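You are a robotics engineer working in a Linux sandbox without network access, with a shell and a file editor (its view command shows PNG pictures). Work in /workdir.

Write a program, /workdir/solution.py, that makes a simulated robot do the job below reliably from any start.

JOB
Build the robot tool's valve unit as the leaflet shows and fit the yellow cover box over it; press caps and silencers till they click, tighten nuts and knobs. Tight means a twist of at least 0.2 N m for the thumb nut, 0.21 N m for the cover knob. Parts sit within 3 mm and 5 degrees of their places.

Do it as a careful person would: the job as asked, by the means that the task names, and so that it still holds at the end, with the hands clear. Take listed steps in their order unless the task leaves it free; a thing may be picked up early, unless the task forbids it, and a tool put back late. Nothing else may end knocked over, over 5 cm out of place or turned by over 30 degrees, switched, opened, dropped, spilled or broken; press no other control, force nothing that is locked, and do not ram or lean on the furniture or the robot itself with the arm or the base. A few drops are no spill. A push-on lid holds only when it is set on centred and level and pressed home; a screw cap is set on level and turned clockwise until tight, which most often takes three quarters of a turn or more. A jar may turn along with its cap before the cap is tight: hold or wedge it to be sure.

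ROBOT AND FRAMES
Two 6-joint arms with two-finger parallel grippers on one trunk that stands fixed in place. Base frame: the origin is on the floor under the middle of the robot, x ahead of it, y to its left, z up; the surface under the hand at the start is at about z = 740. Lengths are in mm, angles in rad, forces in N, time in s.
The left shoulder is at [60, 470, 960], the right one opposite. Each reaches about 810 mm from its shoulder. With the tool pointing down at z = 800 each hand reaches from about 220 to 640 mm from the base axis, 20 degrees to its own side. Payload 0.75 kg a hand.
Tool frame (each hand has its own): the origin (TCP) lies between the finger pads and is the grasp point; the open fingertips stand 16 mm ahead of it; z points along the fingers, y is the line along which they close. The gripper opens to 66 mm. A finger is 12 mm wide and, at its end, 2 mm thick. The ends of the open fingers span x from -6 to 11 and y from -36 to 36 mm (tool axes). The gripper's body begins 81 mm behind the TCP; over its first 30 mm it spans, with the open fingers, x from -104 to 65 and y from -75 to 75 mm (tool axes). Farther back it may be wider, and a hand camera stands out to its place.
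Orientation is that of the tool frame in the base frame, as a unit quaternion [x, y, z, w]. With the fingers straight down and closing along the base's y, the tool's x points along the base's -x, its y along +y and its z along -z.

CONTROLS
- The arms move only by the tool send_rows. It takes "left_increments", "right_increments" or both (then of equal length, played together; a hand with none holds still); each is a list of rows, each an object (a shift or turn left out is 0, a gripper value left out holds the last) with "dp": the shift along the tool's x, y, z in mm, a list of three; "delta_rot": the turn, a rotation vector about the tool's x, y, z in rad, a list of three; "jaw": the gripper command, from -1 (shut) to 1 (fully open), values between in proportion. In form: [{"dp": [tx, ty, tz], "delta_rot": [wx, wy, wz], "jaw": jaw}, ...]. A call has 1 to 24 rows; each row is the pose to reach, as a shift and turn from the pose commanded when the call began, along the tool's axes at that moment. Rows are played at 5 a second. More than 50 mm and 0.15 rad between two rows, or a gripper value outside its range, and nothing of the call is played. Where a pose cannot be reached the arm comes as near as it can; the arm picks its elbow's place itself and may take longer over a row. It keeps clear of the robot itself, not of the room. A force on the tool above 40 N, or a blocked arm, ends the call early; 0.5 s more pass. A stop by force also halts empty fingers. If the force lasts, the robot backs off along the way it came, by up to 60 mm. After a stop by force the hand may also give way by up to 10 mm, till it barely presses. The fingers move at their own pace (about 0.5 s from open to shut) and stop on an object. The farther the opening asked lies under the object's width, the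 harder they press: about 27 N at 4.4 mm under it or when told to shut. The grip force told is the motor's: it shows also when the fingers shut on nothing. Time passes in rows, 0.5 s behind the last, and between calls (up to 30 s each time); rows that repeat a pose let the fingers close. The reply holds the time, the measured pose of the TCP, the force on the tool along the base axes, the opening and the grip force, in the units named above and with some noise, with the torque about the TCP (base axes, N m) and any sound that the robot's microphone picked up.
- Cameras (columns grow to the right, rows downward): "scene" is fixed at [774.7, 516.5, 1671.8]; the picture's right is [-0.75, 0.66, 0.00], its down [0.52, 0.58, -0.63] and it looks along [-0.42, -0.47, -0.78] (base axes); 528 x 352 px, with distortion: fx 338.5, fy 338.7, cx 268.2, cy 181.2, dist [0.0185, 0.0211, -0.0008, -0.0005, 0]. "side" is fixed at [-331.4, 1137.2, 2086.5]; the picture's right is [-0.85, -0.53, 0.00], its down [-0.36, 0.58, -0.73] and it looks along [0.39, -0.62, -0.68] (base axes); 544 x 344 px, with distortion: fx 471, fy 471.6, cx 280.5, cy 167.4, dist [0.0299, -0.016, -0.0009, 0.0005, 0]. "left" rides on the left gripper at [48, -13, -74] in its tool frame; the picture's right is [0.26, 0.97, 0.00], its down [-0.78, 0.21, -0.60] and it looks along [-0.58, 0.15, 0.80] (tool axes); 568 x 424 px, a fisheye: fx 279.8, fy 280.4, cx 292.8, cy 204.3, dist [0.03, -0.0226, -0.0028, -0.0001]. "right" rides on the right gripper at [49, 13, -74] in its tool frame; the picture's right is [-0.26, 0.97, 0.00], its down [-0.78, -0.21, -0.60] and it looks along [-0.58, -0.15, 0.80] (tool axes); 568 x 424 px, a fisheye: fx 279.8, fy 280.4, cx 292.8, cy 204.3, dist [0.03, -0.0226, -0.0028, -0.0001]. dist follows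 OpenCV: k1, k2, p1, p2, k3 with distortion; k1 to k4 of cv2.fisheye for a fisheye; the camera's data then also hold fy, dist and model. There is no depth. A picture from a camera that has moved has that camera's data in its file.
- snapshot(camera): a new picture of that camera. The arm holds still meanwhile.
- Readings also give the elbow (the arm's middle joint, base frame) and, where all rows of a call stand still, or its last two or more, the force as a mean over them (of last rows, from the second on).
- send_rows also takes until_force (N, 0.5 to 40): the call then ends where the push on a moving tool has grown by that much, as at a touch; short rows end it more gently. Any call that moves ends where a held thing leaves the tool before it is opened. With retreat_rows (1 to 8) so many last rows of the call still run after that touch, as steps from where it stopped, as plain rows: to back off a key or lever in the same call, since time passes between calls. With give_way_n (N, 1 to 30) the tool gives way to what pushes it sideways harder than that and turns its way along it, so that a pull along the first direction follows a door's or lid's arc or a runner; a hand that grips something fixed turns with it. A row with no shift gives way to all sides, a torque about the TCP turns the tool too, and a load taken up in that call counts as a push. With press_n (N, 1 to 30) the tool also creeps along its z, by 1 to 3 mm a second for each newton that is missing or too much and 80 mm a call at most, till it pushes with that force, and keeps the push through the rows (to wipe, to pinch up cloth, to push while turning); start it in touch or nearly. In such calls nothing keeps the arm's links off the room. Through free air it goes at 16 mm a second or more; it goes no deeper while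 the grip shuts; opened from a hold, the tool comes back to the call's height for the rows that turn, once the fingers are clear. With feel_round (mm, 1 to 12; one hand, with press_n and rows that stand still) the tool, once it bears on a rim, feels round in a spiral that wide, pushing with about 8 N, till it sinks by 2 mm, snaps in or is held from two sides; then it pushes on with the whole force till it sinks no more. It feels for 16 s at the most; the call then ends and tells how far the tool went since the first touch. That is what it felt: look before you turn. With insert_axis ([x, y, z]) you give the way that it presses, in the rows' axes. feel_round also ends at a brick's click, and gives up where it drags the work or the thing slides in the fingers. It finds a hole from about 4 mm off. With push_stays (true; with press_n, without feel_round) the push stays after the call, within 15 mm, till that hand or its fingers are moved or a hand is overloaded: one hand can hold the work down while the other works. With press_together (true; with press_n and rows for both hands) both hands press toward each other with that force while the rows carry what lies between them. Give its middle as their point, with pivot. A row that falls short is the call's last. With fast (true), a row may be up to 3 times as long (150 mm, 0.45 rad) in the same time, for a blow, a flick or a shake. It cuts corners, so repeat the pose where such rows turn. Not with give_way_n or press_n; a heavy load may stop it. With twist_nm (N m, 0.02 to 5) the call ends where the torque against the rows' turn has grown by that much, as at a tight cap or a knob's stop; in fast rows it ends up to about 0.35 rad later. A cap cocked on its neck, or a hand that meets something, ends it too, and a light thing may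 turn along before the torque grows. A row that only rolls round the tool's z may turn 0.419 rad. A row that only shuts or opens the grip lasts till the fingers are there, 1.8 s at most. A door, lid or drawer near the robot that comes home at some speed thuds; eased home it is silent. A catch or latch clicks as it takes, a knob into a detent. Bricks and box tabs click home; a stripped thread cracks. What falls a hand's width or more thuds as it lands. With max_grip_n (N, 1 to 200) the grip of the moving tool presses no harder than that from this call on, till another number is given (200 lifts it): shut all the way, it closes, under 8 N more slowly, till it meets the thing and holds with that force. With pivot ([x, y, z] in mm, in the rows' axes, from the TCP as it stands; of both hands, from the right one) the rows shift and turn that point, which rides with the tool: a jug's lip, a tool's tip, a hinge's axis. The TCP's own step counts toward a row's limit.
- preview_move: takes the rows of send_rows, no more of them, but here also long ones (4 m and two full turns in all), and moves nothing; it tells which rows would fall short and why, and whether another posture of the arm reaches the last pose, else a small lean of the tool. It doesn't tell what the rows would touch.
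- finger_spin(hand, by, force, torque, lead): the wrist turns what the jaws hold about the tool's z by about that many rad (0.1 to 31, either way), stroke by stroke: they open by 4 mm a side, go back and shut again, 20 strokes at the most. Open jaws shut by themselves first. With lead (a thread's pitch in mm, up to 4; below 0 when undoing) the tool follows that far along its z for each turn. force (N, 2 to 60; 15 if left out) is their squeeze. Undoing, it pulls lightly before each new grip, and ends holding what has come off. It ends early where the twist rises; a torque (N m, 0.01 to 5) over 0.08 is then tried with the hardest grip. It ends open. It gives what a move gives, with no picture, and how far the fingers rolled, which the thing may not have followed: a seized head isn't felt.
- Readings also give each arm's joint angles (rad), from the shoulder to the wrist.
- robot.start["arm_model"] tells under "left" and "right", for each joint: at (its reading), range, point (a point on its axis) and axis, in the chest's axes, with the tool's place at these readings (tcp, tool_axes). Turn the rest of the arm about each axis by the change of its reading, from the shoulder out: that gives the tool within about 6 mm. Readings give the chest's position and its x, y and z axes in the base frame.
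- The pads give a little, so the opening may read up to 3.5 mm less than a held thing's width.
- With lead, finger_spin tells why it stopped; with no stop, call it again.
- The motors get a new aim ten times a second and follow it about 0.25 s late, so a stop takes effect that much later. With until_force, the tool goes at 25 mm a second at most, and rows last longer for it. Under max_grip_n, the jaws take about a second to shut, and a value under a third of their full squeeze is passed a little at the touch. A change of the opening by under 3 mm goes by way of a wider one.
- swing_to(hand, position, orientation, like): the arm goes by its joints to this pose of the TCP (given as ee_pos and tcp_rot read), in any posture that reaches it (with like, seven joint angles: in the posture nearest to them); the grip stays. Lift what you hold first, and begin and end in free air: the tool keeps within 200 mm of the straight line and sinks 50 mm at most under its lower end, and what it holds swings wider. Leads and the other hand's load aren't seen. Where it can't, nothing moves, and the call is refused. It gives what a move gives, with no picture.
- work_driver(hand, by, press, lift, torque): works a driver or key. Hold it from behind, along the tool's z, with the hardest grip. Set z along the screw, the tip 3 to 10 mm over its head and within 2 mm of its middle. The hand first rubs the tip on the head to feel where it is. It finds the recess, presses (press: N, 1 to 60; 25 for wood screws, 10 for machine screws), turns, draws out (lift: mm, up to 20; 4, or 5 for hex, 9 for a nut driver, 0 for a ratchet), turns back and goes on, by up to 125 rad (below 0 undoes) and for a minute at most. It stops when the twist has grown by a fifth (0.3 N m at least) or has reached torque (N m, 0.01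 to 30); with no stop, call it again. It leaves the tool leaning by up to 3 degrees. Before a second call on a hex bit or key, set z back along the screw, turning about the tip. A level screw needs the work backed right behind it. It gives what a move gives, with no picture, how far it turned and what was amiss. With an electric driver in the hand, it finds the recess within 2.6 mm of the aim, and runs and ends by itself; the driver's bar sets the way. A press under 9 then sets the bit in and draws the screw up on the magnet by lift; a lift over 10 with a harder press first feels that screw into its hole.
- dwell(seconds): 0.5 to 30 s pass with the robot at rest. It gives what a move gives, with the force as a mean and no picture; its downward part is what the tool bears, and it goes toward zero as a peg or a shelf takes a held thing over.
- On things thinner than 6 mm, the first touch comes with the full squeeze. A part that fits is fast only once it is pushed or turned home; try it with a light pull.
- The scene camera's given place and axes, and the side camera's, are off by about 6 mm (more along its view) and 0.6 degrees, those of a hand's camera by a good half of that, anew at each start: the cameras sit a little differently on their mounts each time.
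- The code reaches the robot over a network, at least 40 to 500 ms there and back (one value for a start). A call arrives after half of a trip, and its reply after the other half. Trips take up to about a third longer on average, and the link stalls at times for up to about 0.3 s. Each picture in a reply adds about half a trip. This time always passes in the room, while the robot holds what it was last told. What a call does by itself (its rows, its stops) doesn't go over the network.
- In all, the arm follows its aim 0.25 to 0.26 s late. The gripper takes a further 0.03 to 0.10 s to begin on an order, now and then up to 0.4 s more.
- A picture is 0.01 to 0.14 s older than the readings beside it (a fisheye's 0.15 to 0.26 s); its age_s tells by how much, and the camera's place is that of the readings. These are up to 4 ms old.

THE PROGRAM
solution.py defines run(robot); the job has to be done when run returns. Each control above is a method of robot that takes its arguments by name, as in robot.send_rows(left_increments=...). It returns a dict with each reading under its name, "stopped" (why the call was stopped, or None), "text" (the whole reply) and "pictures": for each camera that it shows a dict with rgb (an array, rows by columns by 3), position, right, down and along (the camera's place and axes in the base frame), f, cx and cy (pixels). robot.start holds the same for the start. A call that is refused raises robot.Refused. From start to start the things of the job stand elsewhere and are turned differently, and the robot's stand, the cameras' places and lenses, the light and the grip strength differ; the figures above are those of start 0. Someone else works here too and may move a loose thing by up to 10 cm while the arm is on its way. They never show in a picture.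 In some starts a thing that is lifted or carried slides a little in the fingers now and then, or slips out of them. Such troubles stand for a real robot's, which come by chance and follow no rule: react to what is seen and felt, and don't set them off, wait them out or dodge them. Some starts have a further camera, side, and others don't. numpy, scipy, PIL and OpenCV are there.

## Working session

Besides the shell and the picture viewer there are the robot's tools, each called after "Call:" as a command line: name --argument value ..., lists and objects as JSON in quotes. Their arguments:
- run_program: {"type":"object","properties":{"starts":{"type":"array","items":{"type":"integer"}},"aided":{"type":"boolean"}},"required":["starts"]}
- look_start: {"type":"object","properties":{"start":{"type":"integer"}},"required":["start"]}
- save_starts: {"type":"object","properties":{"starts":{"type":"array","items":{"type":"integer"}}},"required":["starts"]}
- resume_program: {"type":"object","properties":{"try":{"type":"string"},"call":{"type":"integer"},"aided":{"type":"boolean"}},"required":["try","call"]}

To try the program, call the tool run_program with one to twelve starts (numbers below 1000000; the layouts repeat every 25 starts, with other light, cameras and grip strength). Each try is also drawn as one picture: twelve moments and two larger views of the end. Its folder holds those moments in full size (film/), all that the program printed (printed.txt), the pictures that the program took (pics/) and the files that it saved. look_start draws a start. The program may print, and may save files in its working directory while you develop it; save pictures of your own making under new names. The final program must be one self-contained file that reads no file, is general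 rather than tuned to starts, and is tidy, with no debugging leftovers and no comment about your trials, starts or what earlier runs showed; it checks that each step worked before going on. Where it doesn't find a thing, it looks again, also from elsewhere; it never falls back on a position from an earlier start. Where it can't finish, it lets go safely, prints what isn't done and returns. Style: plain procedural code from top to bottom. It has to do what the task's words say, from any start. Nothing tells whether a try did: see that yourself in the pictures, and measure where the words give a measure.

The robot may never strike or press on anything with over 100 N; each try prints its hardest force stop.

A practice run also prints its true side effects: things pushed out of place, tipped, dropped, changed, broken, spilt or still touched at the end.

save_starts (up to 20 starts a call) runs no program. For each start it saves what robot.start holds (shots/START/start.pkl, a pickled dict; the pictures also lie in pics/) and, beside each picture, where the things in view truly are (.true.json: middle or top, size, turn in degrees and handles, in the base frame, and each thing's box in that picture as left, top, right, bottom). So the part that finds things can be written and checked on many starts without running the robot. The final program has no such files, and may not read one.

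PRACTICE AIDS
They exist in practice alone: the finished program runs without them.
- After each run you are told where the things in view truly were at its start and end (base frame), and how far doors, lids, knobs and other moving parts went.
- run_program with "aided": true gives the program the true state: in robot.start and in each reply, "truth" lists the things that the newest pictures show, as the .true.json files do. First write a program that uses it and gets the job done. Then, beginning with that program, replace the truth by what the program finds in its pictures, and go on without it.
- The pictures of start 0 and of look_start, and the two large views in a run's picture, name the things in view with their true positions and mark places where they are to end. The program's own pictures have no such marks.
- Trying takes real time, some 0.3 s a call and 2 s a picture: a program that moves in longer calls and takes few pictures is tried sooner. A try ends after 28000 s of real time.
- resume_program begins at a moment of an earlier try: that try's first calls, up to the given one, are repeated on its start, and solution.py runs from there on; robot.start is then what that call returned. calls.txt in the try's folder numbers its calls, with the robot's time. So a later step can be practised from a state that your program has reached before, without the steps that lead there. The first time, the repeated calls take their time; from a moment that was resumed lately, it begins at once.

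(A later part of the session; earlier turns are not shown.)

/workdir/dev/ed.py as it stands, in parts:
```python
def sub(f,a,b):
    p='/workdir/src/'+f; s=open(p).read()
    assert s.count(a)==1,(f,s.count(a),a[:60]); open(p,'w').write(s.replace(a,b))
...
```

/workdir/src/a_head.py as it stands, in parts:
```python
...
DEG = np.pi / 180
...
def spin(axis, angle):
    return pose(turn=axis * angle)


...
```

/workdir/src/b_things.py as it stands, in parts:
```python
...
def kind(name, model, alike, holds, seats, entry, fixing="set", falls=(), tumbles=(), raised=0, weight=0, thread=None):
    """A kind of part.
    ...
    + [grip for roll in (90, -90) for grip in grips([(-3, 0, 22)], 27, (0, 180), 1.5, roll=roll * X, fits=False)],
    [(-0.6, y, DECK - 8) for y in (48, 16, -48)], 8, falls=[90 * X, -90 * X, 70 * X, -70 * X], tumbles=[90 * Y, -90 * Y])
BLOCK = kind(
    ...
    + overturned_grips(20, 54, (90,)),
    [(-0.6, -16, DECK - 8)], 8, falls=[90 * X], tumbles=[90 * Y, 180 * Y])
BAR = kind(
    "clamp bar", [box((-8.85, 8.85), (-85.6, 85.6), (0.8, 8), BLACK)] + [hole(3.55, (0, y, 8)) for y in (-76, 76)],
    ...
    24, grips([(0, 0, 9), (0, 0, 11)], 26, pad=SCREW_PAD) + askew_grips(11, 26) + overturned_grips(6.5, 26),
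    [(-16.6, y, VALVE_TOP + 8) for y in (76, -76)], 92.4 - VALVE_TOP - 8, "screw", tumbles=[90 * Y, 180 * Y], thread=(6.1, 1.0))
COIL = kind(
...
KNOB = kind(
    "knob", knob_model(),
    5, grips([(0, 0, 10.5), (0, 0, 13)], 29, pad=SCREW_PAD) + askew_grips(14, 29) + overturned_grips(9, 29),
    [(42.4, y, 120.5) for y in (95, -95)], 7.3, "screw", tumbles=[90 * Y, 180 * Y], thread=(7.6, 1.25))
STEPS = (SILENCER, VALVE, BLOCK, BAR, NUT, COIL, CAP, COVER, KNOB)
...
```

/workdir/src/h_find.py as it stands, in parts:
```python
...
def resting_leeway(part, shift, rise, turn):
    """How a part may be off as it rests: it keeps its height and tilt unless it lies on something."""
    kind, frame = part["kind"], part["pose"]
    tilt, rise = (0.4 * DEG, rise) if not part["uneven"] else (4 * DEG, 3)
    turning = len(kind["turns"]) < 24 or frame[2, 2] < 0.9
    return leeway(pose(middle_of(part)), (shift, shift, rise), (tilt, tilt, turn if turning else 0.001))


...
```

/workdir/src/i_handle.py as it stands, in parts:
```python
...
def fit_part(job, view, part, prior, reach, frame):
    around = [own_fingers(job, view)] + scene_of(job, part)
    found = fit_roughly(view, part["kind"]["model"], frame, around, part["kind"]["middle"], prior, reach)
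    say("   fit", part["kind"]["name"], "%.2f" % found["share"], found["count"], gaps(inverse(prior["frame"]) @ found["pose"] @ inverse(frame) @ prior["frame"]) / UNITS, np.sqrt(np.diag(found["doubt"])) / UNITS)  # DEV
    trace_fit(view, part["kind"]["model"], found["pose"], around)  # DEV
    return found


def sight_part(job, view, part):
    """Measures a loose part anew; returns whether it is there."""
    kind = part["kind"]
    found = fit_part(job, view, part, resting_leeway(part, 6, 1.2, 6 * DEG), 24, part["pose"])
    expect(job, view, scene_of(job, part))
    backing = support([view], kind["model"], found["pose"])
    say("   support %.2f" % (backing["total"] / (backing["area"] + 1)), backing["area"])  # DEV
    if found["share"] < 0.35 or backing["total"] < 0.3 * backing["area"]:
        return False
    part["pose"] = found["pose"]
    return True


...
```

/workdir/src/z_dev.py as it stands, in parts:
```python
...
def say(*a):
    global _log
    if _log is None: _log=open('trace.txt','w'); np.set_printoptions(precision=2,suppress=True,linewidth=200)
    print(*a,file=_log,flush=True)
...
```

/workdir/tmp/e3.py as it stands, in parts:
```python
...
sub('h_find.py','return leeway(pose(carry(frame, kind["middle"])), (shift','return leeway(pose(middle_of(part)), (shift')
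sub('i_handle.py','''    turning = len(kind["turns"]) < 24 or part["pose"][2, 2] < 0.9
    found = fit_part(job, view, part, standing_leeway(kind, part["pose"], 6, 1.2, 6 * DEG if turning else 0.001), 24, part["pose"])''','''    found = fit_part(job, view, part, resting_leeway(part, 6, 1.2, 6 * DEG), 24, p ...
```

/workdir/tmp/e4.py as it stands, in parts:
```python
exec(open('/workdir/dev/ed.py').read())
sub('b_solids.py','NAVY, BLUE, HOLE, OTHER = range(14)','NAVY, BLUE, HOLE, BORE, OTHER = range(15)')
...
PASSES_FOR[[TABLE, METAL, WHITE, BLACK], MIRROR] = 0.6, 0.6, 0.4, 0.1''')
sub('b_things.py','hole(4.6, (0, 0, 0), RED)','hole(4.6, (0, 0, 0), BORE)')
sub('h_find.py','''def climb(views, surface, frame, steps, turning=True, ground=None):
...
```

View /workdir/tmp/a.png

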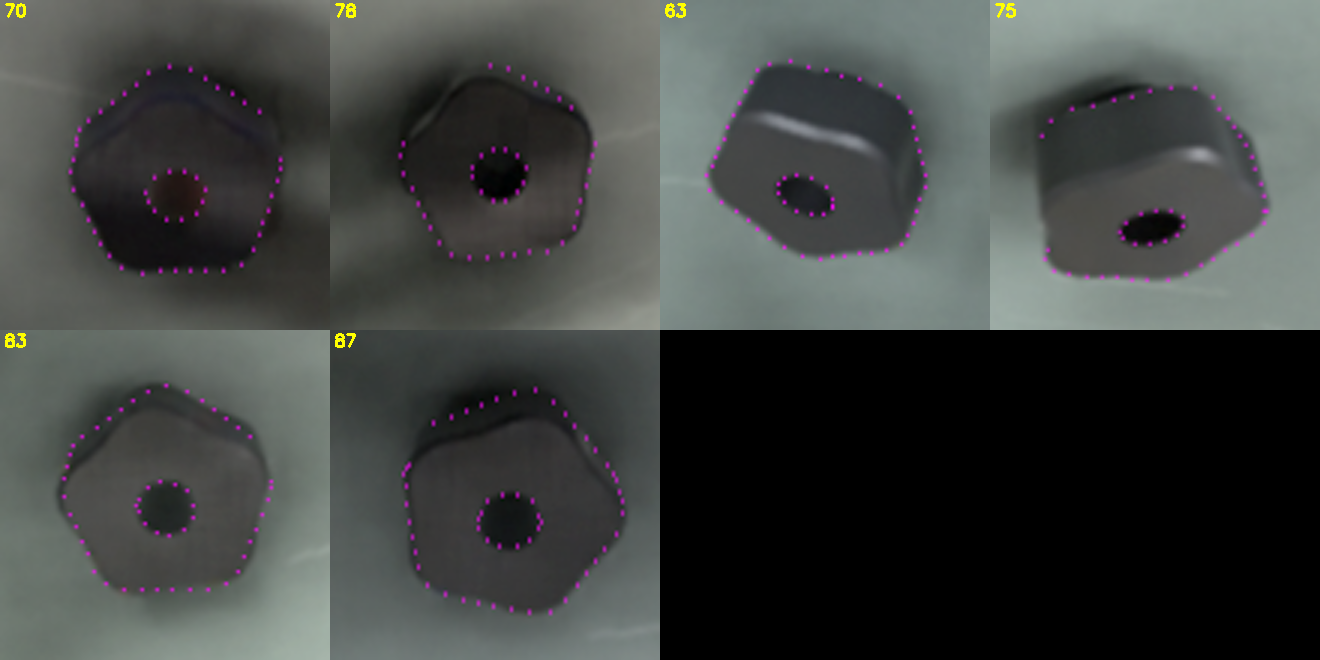

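```bash
cd /workdir; cat > /tmp/e.py <<'E'
exec(open('/workdir/dev/ed.py').read())
sub('i_handle.py','''    kind = part["kind"]
    found = fit_part(job, view, part, resting_leeway(part, 6, 1.2, 6 * DEG), 24, part["pose"])
''','''    kind, prior = part["kind"], resting_leeway(part, 6, 1.2, 6 * DEG)
    starts = [part["pose"] @ spin(Z, turn * DEG) for turn in ((0, 18, -18, 36) if kind is KNOB else (0,))]
    found = max((fit_part(job, view, part, prior, reach, start) for start in starts for reach in (6, 24)), key=lambda each: each["share"])
    say("   fit", kind["name"], "%.2f" % found["share"], "best")  # DEV
''')
sub('i_handle.py','if found["share"] < 0.35 or backing','if found["share"] < 0.28 or backing')
sub('b_things.py','tumbles=[90 * Y, -90 * Y])','tumbles=[turn * Y for turn in (90, -90, 46, -46, -138)])')
sub('b_things.py','tumbles=[90 * Y, 180 * Y])\nBAR','tumbles=[90 * Y, 46 * Y, 180 * Y])\nBAR')
sub('b_things.py','tumbles=[90 * Y, 180 * Y], thread=(6.1','tumbles=[90 * Y, 39 * Y, 180 * Y], thread=(6.1')
sub('b_things.py','tumbles=[90 * Y, 180 * Y], thread=(7.6','tumbles=[90 * Y, 44 * Y, 180 * Y], thread=(7.6')
E
python /tmp/e.py; python dev/build.py;  W=200 dev/tr.sh 025_start419 583 665 | grep -v "picture\|fixture" | sed 's/: the force on the tool passed its limit at//; s/(the readings.*//'
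```

```text
2132 lines
 #583 t=1275 l 3 let_go/rise [239.4 18.4 791.3] off [-1.8 1.4 -1.7] 0.6 deg F [6. -11. -9.] Tz 0.24 w 45.5 g 0.2 
CHECKPOINT 583 cpu 119 real 1715
== plan cover right cost 25.1 REGRIP w 11 tilt 30>30 [610. -315. 740.] [270. -170. 740.] 27.0 27.0 stroke 0
 #584 t=1286 l 24 travel/travel [323. 449.7 992.1] off [33. -50.3 -17.9] 18.3 deg F [10. -0. 1.] Tz 0.01 w 45.5 g 0.2 
 #585 t=1288 l 4 travel/travel [288.9 500.3 1008.7] off [-1.1 0.3 -1.3] 0.5 deg F [10. 2. 2.] Tz 0.0 w 45.5 g 0.2 
 #586 t=1291 r 12 pick/travel [548.6 -425. 1048.] off [1.2 0.8 -0.8] 0.3 deg F [-13. 0. -4.] Tz 0.09 w 65.9 g 0.0 
 fit cover 0.90 229 [-0.62 -0.77 -0.08 -0.12 -0.08 0.07] [0.41 0.55 0.52 0.23 0.24 0.17]
 support 2.99 18162.0
 #588 t=1298 r 24 pick/come_down [607.8 -316. 965.5] off [-1.5 -0.7 58.3] 0.1 deg F [1. 0. 5.] Tz 0.11 w 26.8 g 0.1 
 #589 t=1300 r 6 pick/come_down [608.8 -316. 908.5] off [-0.5 -0.8 1.4] 0.1 deg F [1. -1. 6.] Tz 0.15 w 26.8 g 0.1 
 #590 t=1301 r 4 make_move/pick [608.7 -314.3 888.3] off [-0.6 1. 2.3] 0.4 deg F [2. -0. 6.] Tz 0.15 w 26.8 g 0.0 
 #591 t=1302 r 1 make_move/pick [608.7 -315.6 885.5] off [-0.6 -0.3 -0.5] 0.3 deg F [3. -1. 4.] Tz 0.11 w 26.8 g 0.0 
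 #592 t=1303 r 1 ke_move/pick/set_fingers [609.1 -315.7 884.4] off [-0.2 -0.5 -1.6] 0.1 deg F [6. -0. 7.] Tz 0.19 w 11.3 g 30.8 
 #593 t=1305 r 3 pick/rise [609. -315.9 909.6] off [-0.1 -0.2 -4.7] 0.2 deg F [4. 2. -13.] Tz -0.12 w 11.3 g 31.1 
 #594 t=1308 r 20 put/travel [426.7 -187.8 962.8] off [156.7 -17.4 51.3] 13.2 deg F [-9. -6. -1.] Tz -0.07 w 0.0 g 24.7 stopped in row 13 (right hand): the held thing left the tool; 
 SLIPPED or stuck
 #595 t=1309 r 1 ove/put_back/set_fingers [428.1 -187.4 962.8] off [158.1 -17. 51.2] 13.2 deg F [-10. -5. -2.] Tz -0.12 w 0.0 g 24.1 
 #596 t=1310 r 1 _move/let_go/set_fingers [428.2 -187.3 963.] off [158.2 -16.9 51.4] 13.2 deg F [-10. -5. -2.] Tz -0.13 w 0.0 g 24.2 
 #597 t=1312 r 6 let_go/rise [430.6 -184.6 1029.7] off [2.3 2.7 6.8] 1.2 deg F [2. 1. -7.] Tz -0.1 w 0.0 g 24.5 
 LOST cover [429.36 -185.46 813.91]
 #598 t=1315 r 10 <genexpr>/travel [358.2 -223.4 1046.9] off [-0.7 1.7 1.6] 0.3 deg F [8. 6. -1.] Tz -0.03 w 65.5 g 0.0 
 #600 t=1318 r 9 <genexpr>/travel [351.4 -163.2 1047.5] off [-0.1 0.6 2.2] 0.4 deg F [-6. -9. -6.] Tz 0.07 w 65.5 g 0.0 
 #602 t=1323 r 16 <genexpr>/travel [408. -262.5 1044.7] off [0.4 0.8 -0.6] 0.4 deg F [11. 7. 2.] Tz 0.0 w 65.5 g 0.0 
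 rough [533.9 -242. 813.91] mean 3.0 64620.0
 #604 t=1327 r 11 <genexpr>/travel [445.2 -269.5 1073.6] off [0.3 0.2 1.7] 0.4 deg F [-11. -7. -7.] Tz 0.03 w 65.5 g 0.0 
 #606 t=1330 r 9 <genexpr>/travel [450.7 -198.3 1071.9] off [-0.6 0.3 -0.1] 0.2 deg F [-14. -10. -8.] Tz 0.04 w 65.5 g 0.1 
 #608 t=1335 r 16 <genexpr>/travel [492.1 -325.1 1069.8] off [1.6 -0.6 -2.1] 0.2 deg F [16. 4. 4.] Tz -0.04 w 65.5 g 0.0 
 close [534.19 -243.33 813.91] tilt 0 mean 2.8 share 0.87 False
== plan cover right cost 20.3 REGRIP w 11 tilt 0>0 [534. -243. 740.] [270. -140. 747.] 27.0 27.0 stroke 0
 #610 t=1347 r 24 pick/travel [536.7 -213.3 1013.5] off [-1.5 -23. 19.9] 31.6 deg F [-21. -12. -8.] Tz 0.03 w 65.5 g 0.1 
 #611 t=1349 r 6 pick/travel [536.3 -190.4 995.5] off [-1.9 -0.1 2.] 0.5 deg F [-18. -10. -5.] Tz 0.03 w 65.5 g 0.0 
 fit cover 0.87 305 [1.12 0.03 -0.13 0.19 0.03 -0.15] [0.16 0.21 0.34 0.21 0.16 0.13]
 support 2.74 35739.0
 #613 t=1354 r 17 pick/come_down [535.6 -244.8 906.9] off [1. 0.6 -0.9] 0.6 deg F [2. 1. 5.] Tz 0.05 w 26.5 g 0.2 
 #614 t=1355 r 4 make_move/pick [535. -246.2 885.6] off [0.4 -0.8 0.2] 0.4 deg F [2. 0. 5.] Tz -0.03 w 26.5 g 0.1 
 #615 t=1356 r 1 ke_move/pick/set_fingers [534. -245.6 882.4] off [-0.6 -0.2 -2.9] 0.5 deg F [2. 1. 4.] Tz -0.07 w 9.3 g 31.3 
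 #616 t=1358 r 3 pick/rise [533.5 -247.3 907.5] off [-0.5 -1.7 -4.9] 0.6 deg F [4. 2. -13.] Tz 0.02 w 8.9 g 30.7 
 #617 t=1364 r 24 put/travel [382.9 -173.5 1031.3] off [112.9 -36.1 112.8] 93.9 deg F [16. 14. 0.] Tz -0.03 w 8.9 g 31.3 
 #618 t=1369 r 22 put/travel [269.8 -135.7 920.7] off [-0.2 1.7 2.3] 0.4 deg F [1. 1. 0.] Tz 0.01 w 8.9 g 31.3 
 fit cover 0.92 153 [0.21 -0.17 -2.97 -0.18 0.56 0.12] [0.25 0.1 0.15 0.09 0.2 0.15]
 #620 t=1371 r 6 put/come_down [271.1 -140.4 894.4] off [1.3 -3. -0.1] 0.3 deg F [1. 1. 0.] Tz 0.04 w 8.9 g 30.4 
 #621 t=1373 r 4 put/come_down [270.6 -138.1 894.1] off [0.8 -0.8 -0.4] 0.6 deg F [2. 2. 1.] Tz 0.02 w 8.9 g 31.2 
 #622 t=1374 r 4 put/lower [271. -137.8 888.4] off [1.2 -0.4 -1.1] 0.4 deg F [1. 3. 7.] Tz -0.06 w 8.8 g 31.2 
 #623 t=1376 r 1 put/let_go/set_fingers [271.5 -138.1 888.3] off [1.7 -0.7 -1.2] 0.5 deg F [3. 3. 2.] Tz -0.02 w 27.0 g 0.1 
 #624 t=1378 r 4 let_go/rise [272.5 -138.7 925.5] off [1. -0.6 -1.9] 0.6 deg F [1. 2. -7.] Tz 0.0 w 27.0 g 0.0 
== plan cover left cost 12.3 final w 11 tilt 40>40 [270. -140. 747.] [445. 100. 752.] 27.0 21.0 stroke 0
 #625 t=1388 r 17 travel/travel [288.2 -499.8 1011.1] off [-1.8 0.2 1.1] 0.4 deg F [9. -1. 3.] Tz 0.05 w 27.0 g 0.1 
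 #626 t=1393 l 22 pick/travel [266.9 -3.6 1069.5] off [-3.1 -0.4 5.2] 0.8 deg F [-7. 11. -3.] Tz -0.1 w 66.1 g 0.0 
 fit cover 0.94 205 [6.14 0.15 -0.51 3.24 0.07 0.05] [0.2 1.01 0.6 0.35 0.24 0.18]
 support 2.68 11286.0
 #628 t=1400 l 24 pick/come_down [279. -143.1 997.5] off [2.8 0.4 82.6] 0.7 deg F [12. -27. 4.] Tz -0.03 w 27.0 g 0.0 
 #629 t=1402 l 9 pick/come_down [278.5 -142.2 914.4] off [2.3 1.3 -0.5] 0.4 deg F [0. -2. 5.] Tz -0.08 w 27.0 g 0.0 
 #630 t=1404 l 4 pick/come_down [277.3 -144.1 914.5] off [1. -0.5 -0.4] 0.4 deg F [1. -2. 4.] Tz -0.1 w 27.0 g 0.1 
 #631 t=1405 l 4 make_move/pick [276.8 -143.8 890.9] off [0.5 -0.3 -1.4] 0.2 deg F [-2. 4. 3.] Tz -0.03 w 27.0 g 0.0 
 #632 t=1406 l 1 ke_move/pick/set_fingers [275.8 -143.9 890.] off [-0.4 -0.4 -2.3] 0.3 deg F [2. -3. 4.] Tz -0.09 w 11.3 g 31.3 
 #633 t=1408 l 3 pick/rise [271.1 -134.4 890.5] off [0.6 -5.6 -29.5] 2.0 deg F [-7. 19. -1.] Tz -0.03 w 11.3 g 30.9 stopped in row 3 (left hand) 40 N (the re
 #634 t=1410 l 22 put/travel [268.7 -132.4 890.7] off [-175.8 -232. -155.7] 6.0 deg F [-2. 3. 0.] Tz -0.14 w 11.3 g 31.0 stopped in row 4 (left hand) 40 N (t
 #635 t=1411 l 19 put/travel [266.7 -128.9 890.7] off [-177.8 -228.4 -155.7] 7.3 deg F [0. 0. -0.] Tz -0.01 w 11.3 g 30.8 stopped in row 4 (left hand) 40 N (
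no route [444.52 99.57 1046.33]
 set aside
 SLIPPED or stuck
 #636 t=1415 l 1 ove/put_back/set_fingers [267. -129.1 890.5] off [-177.5 -228.7 -155.9] 7.2 deg F [-1. 1. 1.] Tz -0.08 w 11.3 g 30.9 
 #637 t=1417 l 8 put_back/travel [267.1 -125.3 891.9] off [4.9 -8.4 -60.9] 8.8 deg F [1. -2. -1.] Tz -0.1 w 11.3 g 31.4 stopped in row 4 (left hand) 40 N (th
 #638 t=1419 l 7 put_back/travel [265.2 -120.7 891.1] off [3. -3.8 -61.7] 10.4 deg F [2. -6. 0.] Tz -0.09 w 11.3 g 30.9 stopped in row 4 (left hand) 40 N (th
no route [262.18 -116.91 952.83]
 #639 t=1420 l 1 make_move/put_back [264.4 -120.4 890.7] off [-0.8 0.4 -2.1] 0.3 deg F [-3. 8. -2.] Tz 0.14 w 11.3 g 31.1 {'until_force': 12} stopped in row 1 (left hand): the force on the tool change
 #640 t=1421 l 1 ove/put_back/set_fingers [265.8 -122. 891.7] off [0.6 -1.3 -1.1] 0.5 deg F [1. -3. -1.] Tz 0.0 w 27.1 g 0.0 
 #641 t=1422 l 1 _move/let_go/set_fingers [265.7 -122. 891.6] off [0.5 -1.3 -1.2] 0.5 deg F [2. -2. 1.] Tz 0.0 w 27.1 g 0.0 
 #642 t=1424 l 6 let_go/rise [265.4 -123.8 965.] off [-0.2 -1.8 13.4] 2.1 deg F [2. -3. -8.] Tz 0.04 w 27.1 g 0.0 
 LOST cover [261.74 -110.16 813.91]
 #643 t=1430 l 24 travel/travel [351.2 445.2 1020.9] off [61.2 -54.8 10.9] 13.7 deg F [11. -2. 2.] Tz 0.03 w 27.1 g 0.1 
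 #644 t=1432 l 5 travel/travel [288.2 499. 1009.8] off [-1.8 -1. -0.2] 0.3 deg F [7. 0. 3.] Tz 0.01 w 27.1 g 0.0 
 #645 t=1436 r 15 <genexpr>/travel [212.7 -174.6 1044.9] off [0.1 -0.4 -0.4] 0.4 deg F [-4. -8. -4.] Tz -0.02 w 65.9 g 0.2 
 #647 t=1439 r 9 <genexpr>/travel [181.4 -121.3 1045.4] off [-0.2 -0.6 0.1] 0.2 deg F [-3. -10. -5.] Tz 0.06 w 65.9 g 0.1 
 #649 t=1444 r 16 <genexpr>/travel [272.9 -191.3 1044.7] off [0.6 -1. -0.6] 0.3 deg F [7. 10. 4.] Tz 0.01 w 65.9 g 0.2 
 rough [268.4 -119.65 820.2] mean 2.0 83862.0
 #651 t=1448 r 9 <genexpr>/travel [209.3 -192. 1077.6] off [-0.2 -0.1 -0.6] 0.5 deg F [4. 6. 2.] Tz 0.03 w 65.9 g 0.0 
 #653 t=1451 r 9 <genexpr>/travel [174.1 -129. 1079.] off [-1.5 0.2 0.7] 0.2 deg F [-2. -10. -6.] Tz 0.04 w 65.9 g 0.0 
 #655 t=1456 r 16 <genexpr>/travel [279.1 -211.2 1077.2] off [1.2 1.2 -1.1] 0.2 deg F [6. 8. 4.] Tz -0.03 w 65.9 g 0.0 
 close [266.97 -118.04 819.78] tilt 3 mean 2.1 share 0.82 True
== plan cover left cost 6.2 final w 11 tilt 39>40 [271. -116. 746.] [445. 100. 752.] 27.0 21.0 stroke 0
 #657 t=1462 r 18 travel/travel [288.9 -501.7 1012.3] off [-1.1 -1.7 2.3] 0.8 deg F [10. -0. 3.] Tz -0.05 w 65.9 g 0.1 
 #658 t=1467 l 21 pick/travel [267.3 16.8 1069.2] off [-1.3 -0.2 5.8] 0.5 deg F [-6. 10. -3.] Tz -0.08 w 66.0 g 0.1 
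 fit cover 0.95 208 [0.04 0.43 0.49 0.09 0.18 -0.03] [0.19 1.02 0.62 0.39 0.22 0.19]
 support 2.58 11457.0
 #660 t=1474 l 24 pick/come_down [266.1 -118.4 990.7] off [2.8 0.6 77.2] 0.2 deg F [1. -2. 5.] Tz -0.07 w 27.1 g 0.0 
 #661 t=1476 l 8 pick/come_down [266.6 -117.1 913.2] off [3.2 1.9 -0.4] 0.6 deg F [1. -2. 5.] Tz -0.11 w 27.1 g 0.0 
 #662 t=1478 l 4 pick/come_down [261.5 -119. 913.5] off [-1.9 0. -0.1] 0.8 deg F [-0. -2. 4.] Tz -0.12 w 27.1 g 0.0 
 #663 t=1479 l 4 pick/come_down [264.4 -119.3 913.5] off [1. -0.2 -0.1] 0.2 deg F [1. -2. 5.] Tz -0.12 w 27.1 g 0.0 
 #664 t=1481 l 4 make_move/pick [264.5 -119.1 892.9] off [1.1 -0.1 0.6] 0.5 deg F [2. -2. 6.] Tz -0.12 w 27.1 g 0.0 
 #665 t=1482 l 1 ke_move/pick/set_fingers [263.9 -119.3 892.7] off [0.5 -0.3 0.3] 0.2 deg F [0. -1. 4.] Tz -0.04 w 11.4 g 30.8 
```

```bash
cd /workdir && wc -l src/*.py && cat src/a_head.py src/e_arm.py
```

```text
   100 src/a_head.py
    75 src/b_solids.py
   181 src/b_things.py
    30 src/c_colours.py
   234 src/d_vision.py
   261 src/e_arm.py
   270 src/f_plan.py
   125 src/g_survey.py
   300 src/h_find.py
   438 src/i_handle.py
    49 src/j_run.py
    60 src/z_dev.py
  2123 total
"""Builds the valve unit as the leaflet shows it and fits the cover over it.

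Every part is modelled as a few convex solids. The hand cameras find parts, the
fixture and the part in the hand by fitting these models to the pictures, so each
move is made relative to what is seen. Lengths are in mm, angles in rad.
"""
import contextlib
import functools
import itertools

import cv2
import numpy as np
from scipy.spatial import ConvexHull
from scipy.spatial.transform import Rotation

cv2.setNumThreads(1)

TABLE_Z = 740.0
TABLE_SPAN = np.array([(-225.0, -635), (490, 635)])  # from the fixture
DEG = np.pi / 180
X, Y, Z = np.eye(3)


# ------------------------------------------------------------------ poses (4 x 4 matrices)

def pose(place=(0, 0, 0), turn=(0, 0, 0)):
    """A pose from a position and a rotation vector or matrix."""
    turn = np.asarray(turn, float)
    frame = np.eye(4)
    frame[:3, :3] = turn if turn.ndim == 2 else cv2.Rodrigues(turn)[0]
    frame[:3, 3] = place
    return frame


def spin(axis, angle):
    return pose(turn=axis * angle)


def turns_round(count):
    return np.array([spin(Z, k * 2 * np.pi / count) for k in range(count)])


def inverse(frame):
    return pose(-frame[:3, 3] @ frame[:3, :3], frame[:3, :3].T)


def carry(frame, points):
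    return np.asarray(points, float) @ frame[:3, :3].T + frame[:3, 3]


def turn_of(frame):
    return Rotation.from_matrix(frame[:3, :3]).as_rotvec()


def shifted(frame, shift):
    return pose(frame[:3, 3] + shift, frame[:3, :3])


def turned(frame, turn, pivot):
    """The pose after a turn (rotation vector) about a point."""
    return pose(pivot, turn) @ pose(-np.asarray(pivot, float)) @ frame


def gaps(frames):
    """Shifts and small turns by which poses differ from no move."""
    skew = frames[..., :3, :3] - np.swapaxes(frames[..., :3, :3], -1, -2)
    return np.concatenate([frames[..., :3, 3], skew[..., [2, 0, 1], [1, 2, 0]] / 2], -1)


def length(vector):
    return float(np.linalg.norm(vector))


def unit(vectors):
    return vectors / (np.linalg.norm(vectors, axis=-1, keepdims=True) + 1e-12)


def wrap(angle):
    return (angle + np.pi) % (2 * np.pi) - np.pi


def angle_between(one, other):
    return float(np.arccos(np.clip(unit(one) @ unit(other), -1, 1)))


def about(axis, angles):
    """Rotation matrices about the x (0), y (1) or z (2) axis."""
    one, two = (axis + 1) % 3, (axis + 2) % 3
    turns = np.zeros(np.shape(angles) + (3, 3))
    turns[..., axis, axis] = 1
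    turns[..., one, one] = turns[..., two, two] = np.cos(angles)
    turns[..., two, one] = np.sin(angles)
    turns[..., one, two] = -turns[..., two, one]
    return turns


def tool_pose(place, yaw=0.0, tilt=0.0):
    """Fingers down, turned about the vertical, then tilted towards the way the camera faces."""
    return pose(place, about(2, yaw) @ about(1, -tilt) @ np.diag([-1.0, 1, -1]))



# ------------------------------------------------------------------ the arms' geometry and its calibration

HANDS, SIDE = ("left", "right"), dict(left=1, right=-1)
SHOULDER = dict(left=np.array([60.0, 470, 960]), right=np.array([60.0, -470, 960]))
UPPER_ARM, FOREARM, HAND_LENGTH = np.array([60.0, 0, 300]), 300.0, 199.7
JOINT_LOW = np.array([-2.6, -1.2, 0.36, -1.5, 0.12, -2.95])
JOINT_HIGH = np.array([2.6, 1.2217, 3.0, 1.5, 2.17, 2.95])
LONGEST_LEVER = 646.0

# What an arm's readings may be off by: six joints, the camera's shift and turn, the shoulder's shift and lean.
ERROR_SPREAD = np.array([1.0 * DEG] * 3 + [2.5 * DEG] * 3 + [2.0, 2.0, 3.0] + [0.35 * DEG] * 3 + [4.5, 2.5, 1.2] + [0.3 * DEG] * 2)


def other_hand(hand):
    return HANDS[hand == "left"]


def tool_at(hand, joints):
    """The tool's pose as the robot reads it at these joint angles."""
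    upper = about(2, joints[..., 0]) @ about(1, joints[..., 1])
    fore = upper @ about(1, joints[..., 2])
    frames = np.zeros(joints.shape[:-1] + (4, 4))
    frames[..., :3, :3] = fore @ about(2, joints[..., 3]) @ about(1, joints[..., 4]) @ about(2, joints[..., 5])
    frames[..., :3, 3] = SHOULDER[hand] + upper @ UPPER_ARM + FOREARM * fore[..., 2] + HAND_LENGTH * frames[..., :3, 2]
    frames[..., 3, 3] = 1
    return frames


def joints_at(hand, frames):
    """The joint angles for tool poses as read; too far away, the elbow comes out straight."""
    wrist = frames[..., :3, 3] - HAND_LENGTH * frames[..., :3, 2] - SHOULDER[hand]
    upper, crook = length(UPPER_ARM), np.arctan2(UPPER_ARM[0], UPPER_ARM[2])
    bend = np.arccos(np.clip(((wrist ** 2).sum(-1) - upper ** 2 - FOREARM ** 2) / (2 * upper * FOREARM), -1, 1))
    swing = np.arctan2(wrist[..., 1], wrist[..., 0])
    lean = (np.arctan2(np.hypot(wrist[..., 0], wrist[..., 1]), wrist[..., 2])
            - np.arctan2(FOREARM * np.sin(bend), upper + FOREARM * np.cos(bend)))
    rest = np.swapaxes(about(2, swing) @ about(1, lean + bend), -1, -2) @ frames[..., :3, :3]
    return np.stack([swing, lean - crook, bend + crook, np.arctan2(rest[..., 1, 2], rest[..., 0, 2]),
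                     np.arccos(np.clip(rest[..., 2, 2], -1, 1)), np.arctan2(rest[..., 2, 1], -rest[..., 2, 0])], -1)


def stand_of(arm):
    shoulder, errors = SHOULDER[arm["hand"]], arm["errors"]
    return pose(shoulder + errors[12:15], (errors[15], errors[16], 0)) @ pose(-shoulder)


def mount_of(arm):
    return arm["mount"] @ pose(arm["errors"][6:9], arm["errors"][9:12])


def tool_of(arm, joints=None):
    """Where the tool truly is, now or at these joint readings."""
    return stand_of(arm) @ tool_at(arm["hand"], (arm["joints"] if joints is None else joints) + arm["errors"][:6])


def joints_for(arm, frames):
    """The joint readings at which the tool truly has these poses."""
    return joints_at(arm["hand"], inverse(stand_of(arm)) @ np.asarray(frames)) - arm["errors"][:6]


def load_of(arm):
    return arm["held"]["kind"]["weight"] if arm["held"] else 0


def slack(arm, frames):
    """By how many rad tool poses keep off the nearest joint limit; below zero they are out of reach.

    A load needs a well bent elbow, else the joints' friction reads as a force that stops the arm,
    and it must stay near enough to the shoulder to be lifted.
    """
    joints = joints_for(arm, frames)
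    straightest = JOINT_LOW[2] - min(arm["errors"][2], 0) + 0.12 * load_of(arm)
    free = np.minimum(np.minimum(joints - JOINT_LOW, JOINT_HIGH - joints).min(-1), joints[..., 2] - straightest)
    lever = np.linalg.norm(np.asarray(frames)[..., :2, 3] - SHOULDER[arm["hand"]][:2], axis=-1)
    return np.minimum(free, (LONGEST_LEVER - lever) / 500) if load_of(arm) else free


def sighting(found, view, centre, floor):
    """What a fit says of the camera's pose, with its weight; centre is where the fit's leeway was set."""
    blur = np.diag(np.repeat(floor, 3) ** 2)
    return dict(joints=view["joints"], seen=inverse(view["pose"]) @ found["pose"] @ centre, centre=centre,
                weight=np.linalg.cholesky(np.linalg.inv(found["doubt"] + blur)))


def misfits(arm, place):
    """For each of an arm's sightings, how badly it agrees with the arm's errors and this place of the fixture."""
    mount = mount_of(arm)
    rows = [gaps(inverse(sight["centre"]) @ mount @ sight["seen"]) @ sight["weight"] for sight in arm["finger_sights"]]
    if arm["sights"]:
        joints, seen, weight = (np.array([sight[key] for sight in arm["sights"]]) for key in ("joints", "seen", "weight"))
        fixture = pose((place[0], place[1], TABLE_Z), Z * place[2]) @ arm["sights"][0]["centre"]
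        rows += list(np.einsum("ni,nij->nj", gaps(inverse(fixture) @ tool_of(arm, joints) @ mount @ seen), weight))
    return np.reshape(rows, (-1, 6))


def calibrate(job):
    """Finds both arms' errors and the fixture's place from all sightings."""
    size = len(ERROR_SPREAD)
    spread = np.concatenate([ERROR_SPREAD, ERROR_SPREAD, (40, 40, 0.12 * DEG)])
    expected = np.concatenate([np.zeros(2 * size), job["fixture_guess"][:2], [0]])
    values = np.concatenate([job["left"]["errors"], job["right"]["errors"], job["fixture"][:2, 3], turn_of(job["fixture"])[2:]])
    for tolerance in (1e3, 20, 5, 5):
        normal, pull = np.diag(spread ** -2.0), (values - expected) / spread ** 2
        for first, hand in zip((0, size), HANDS):
            own = np.r_[first:first + size, 2 * size:2 * size + 3]
            tried = np.array([misfits(dict(job[hand], errors=each[:size]), each[size:])
                              for each in np.vstack([values[own], values[own] + np.diag(spread[own] / 1000)])])
            weight = np.repeat(1 / (1 + (tried[0] ** 2).sum(1) / tolerance ** 2), 6)
            slope = (tried[1:] - tried[0]).reshape(size + 3, -1) * 1000 / spread[own, None]
            normal[np.ix_(own, own)] += (slope * weight) @ slope.T
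            pull[own] += slope @ (weight * tried[0].ravel())
        values = values - np.linalg.solve(normal, pull)
    job["left"]["errors"], job["right"]["errors"] = values[:size], values[size:2 * size]
    job["fixture"] = pose((values[-3], values[-2], TABLE_Z), Z * values[-1])


# ------------------------------------------------------------------ moving

OPEN = 66.0
STIFFNESS = np.array([250e3, 250e3, 250e3, 80e3, 80e3, 80e3])  # N mm per rad
OWN_WEIGHT = np.array([0, 10, 6, 1.6, 1.6, 0])  # N at the tool that would bend each joint as the arm's own weight does


class Slipped(Exception):
    """The part has left the fingers."""


def read_pose(reply, hand):
    return pose(reply[hand + "_ee_pos"], Rotation.from_quat(reply[hand + "_tcp_rot"]).as_matrix())


def camera_pose(picture):
    axes = np.array([picture["right"], picture["down"], picture["along"]]).T
    return pose(picture["position"], Rotation.from_matrix(axes).as_matrix())


def new_arm(start, hand):
    read = read_pose(start, hand)
    return dict(hand=hand, joints=joints_at(hand, read), command=joints_at(hand, read), unsure=1.0,
                errors=np.zeros(len(ERROR_SPREAD)), mount=inverse(read) @ camera_pose(start["pictures"][hand]),
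                sights=[], finger_sights=[], opening=OPEN, width=OPEN, held=None, table=None, parked=False)


def joint_play(joints):
    """How far the command has to lead each joint before its friction yields."""
    load = 0.55 * np.sin(joints[1] + 0.2) + 0.45 * np.sin(joints[1] + joints[2])
    return np.array([2.6, 3.5 + 11.5 * max(load, 0.2), 8.0, 3.3, 3.6, 3.2]) / 1000


def joint_give(arm, joints, push):
    """How far the command has to lead each joint for the tool to carry its load and push down with a force."""
    levers = (tool_at(arm["hand"], joints) - tool_at(arm["hand"], joints + 1e-4 * np.eye(6)))[:, 2, 3] / 1e-4
    return (push - OWN_WEIGHT - load_of(arm)) * levers / STIFFNESS


def send(job, arm, steps, **options):
    """Plays rows with one hand and notes where the arms have got to."""
    rows = [dict(dp=step[:3, 3].tolist(), delta_rot=turn_of(step).tolist(), jaw=2 * arm["opening"] / OPEN - 1) for step in steps]
    reply = job["robot"].send_rows(**{arm["hand"] + "_increments": rows}, **options)
    for hand in HANDS:
        job[hand].update(joints=joints_at(hand, read_pose(reply, hand)), width=reply[hand + "_width"])
    trace_call(job, arm, reply, options, len(rows))  # DEV
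    reply["short"] = bool(reply["stopped"]) or "out of reach" in reply["text"]
    if reply["short"]:
        arm.update(command=arm["joints"] + (0 if reply["stopped"] else joint_give(arm, arm["joints"], 0)),
                   unsure=0.5 if "torque grew" in reply["text"] else 5.0)
    if arm["held"] and arm["opening"] == 0 and arm["width"] < arm["held"]["width"] - 4.5:
        raise Slipped
    return reply


def set_fingers(job, arm, opening):
    arm["opening"] = opening
    arm["side"] = np.zeros(6)  # DEV
    send(job, arm, [np.eye(4)])


def rows_between(hand, start, aim, most_turn):
    """Joint angles from a start on to an aim, in steps that one row each can take."""
    for count in itertools.count(1):
        joints = np.linspace(start, aim, count + 1)
        frames = tool_at(hand, joints)
        steps = gaps(np.linalg.inv(frames[:-1]) @ frames[1:]).reshape(-1, 2, 3)
        if (np.linalg.norm(steps, axis=2) < (45, most_turn)).all() and abs(aim - start).max() < 0.7 * count:
            return list(joints[1:])


def play(job, arm, path, opening=None, push=None, **options):
    """Sends the tool along true poses, leading each joint by its play so that it keeps to them.

    push: with how many N it bears down, at all poses or at each. Without it the tool is taken to end in
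    free air, and where the joints come to rest there tells how far the command has drifted.
    """
    hand, start = arm["hand"], arm["joints"]
    goals = np.clip(np.unwrap(np.vstack([start, joints_for(arm, path)]), axis=0)[1:], JOINT_LOW - 0.03, JOINT_HIGH)
    arm["opening"] = arm["opening"] if opening is None else opening
    arm["goal"] = path[-1]  # DEV
    last, side, commands = start + joint_give(arm, start, 0), np.zeros(6), [arm["command"]]
    for joints, force in zip(goals, np.broadcast_to(0 if push is None else push, len(path))):
        bent = joints + joint_give(arm, joints, force)
        side, last = np.clip(side + (bent - last) / 0.001, -1, 1), bent
        commands += rows_between(hand, commands[-1], bent + side * joint_play(joints), 0.38 if options.get("fast") else 0.135)
    text = ""
    for first in range(0, len(commands) - 1, 24):
        some = np.array(commands[first:first + 25])
        arm["command"] = some[-1]
        arm["side"] = side * (push is None) * (first + 25 >= len(commands))  # DEV
        reply = send(job, arm, inverse(tool_at(hand, some[0])) @ tool_at(hand, some[1:]), **options)
        text += reply["text"]
        if reply["short"]:
            return dict(reply, text=text)
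    arm["unsure"] += 0.03 + (length(goals[-1] - start) / 0.6) ** 2
    if push is None:
        arm["unsure"] /= 1 + arm["unsure"]
        arm["command"] = arm["command"] - arm["unsure"] * np.clip(goals[-1] - arm["joints"], -0.06, 0.06) * (abs(side) > 0.9)
    return dict(reply, text=text)


def between(arm, start, goal, pace=32.0):
    """Poses on the way to a goal, with all joints turning evenly."""
    ends = joints_for(arm, [start, goal])
    fine = tool_of(arm, np.linspace(*ends, 21))
    steps = gaps(np.linalg.inv(fine[:-1]) @ fine[1:]).reshape(-1, 2, 3)
    count = int(20 * (np.linalg.norm(steps, axis=2) / (pace, 0.11)).max()) + 1
    return list(tool_of(arm, np.linspace(*ends, count + 1)[1:]))


def straight(start, goal, pace):
    """Poses on the straight line to a goal nearby."""
    shift, turn = goal[:3, 3] - start[:3, 3], turn_of(goal @ inverse(start))
    count = int(max(length(shift) / pace, length(turn) / 0.08)) + 1
    return [shifted(turned(start, share * turn, start[:3, 3]), share * shift) for share in np.arange(1, count + 1) / count]


def within_reach(arm, frame, margin=0.04):
    """The pose drawn in or pushed out as far as it takes to be reached."""
    out = unit((frame[:3, 3] - SHOULDER[arm["hand"]]) * (1, 1, 0))
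    shifts = sorted(range(-200, 120, 8), key=abs)
    frames = np.array([shifted(frame, out * shift) for shift in shifts])
    return frames[np.argmax(np.minimum(slack(arm, frames), margin))]


def table_span(job):
    return np.maximum(job["fixture"][:2, 3] + TABLE_SPAN, (185, -np.inf))


def look(job, arm):
    """A new picture of a hand's camera, placed by the calibration."""
    picture = job["robot"].snapshot(camera=arm["hand"])["pictures"][arm["hand"]]
    arm["joints"] = joints_at(arm["hand"], camera_pose(picture) @ inverse(arm["mount"]))
    view = make_view(picture, tool_of(arm) @ mount_of(arm), table_span(job), arm["table"])
    view.update(joints=arm["joints"], hand=arm["hand"], width=arm["width"], other_joints=job[other_hand(arm["hand"])]["joints"])
    arm["table"] = view["table"]
    trace_picture(job, arm, picture, view)  # DEV
    return view


def own_fingers(job, view):
    return fingers(round(view["width"])), view["pose"] @ inverse(mount_of(job[view["hand"]]))
```

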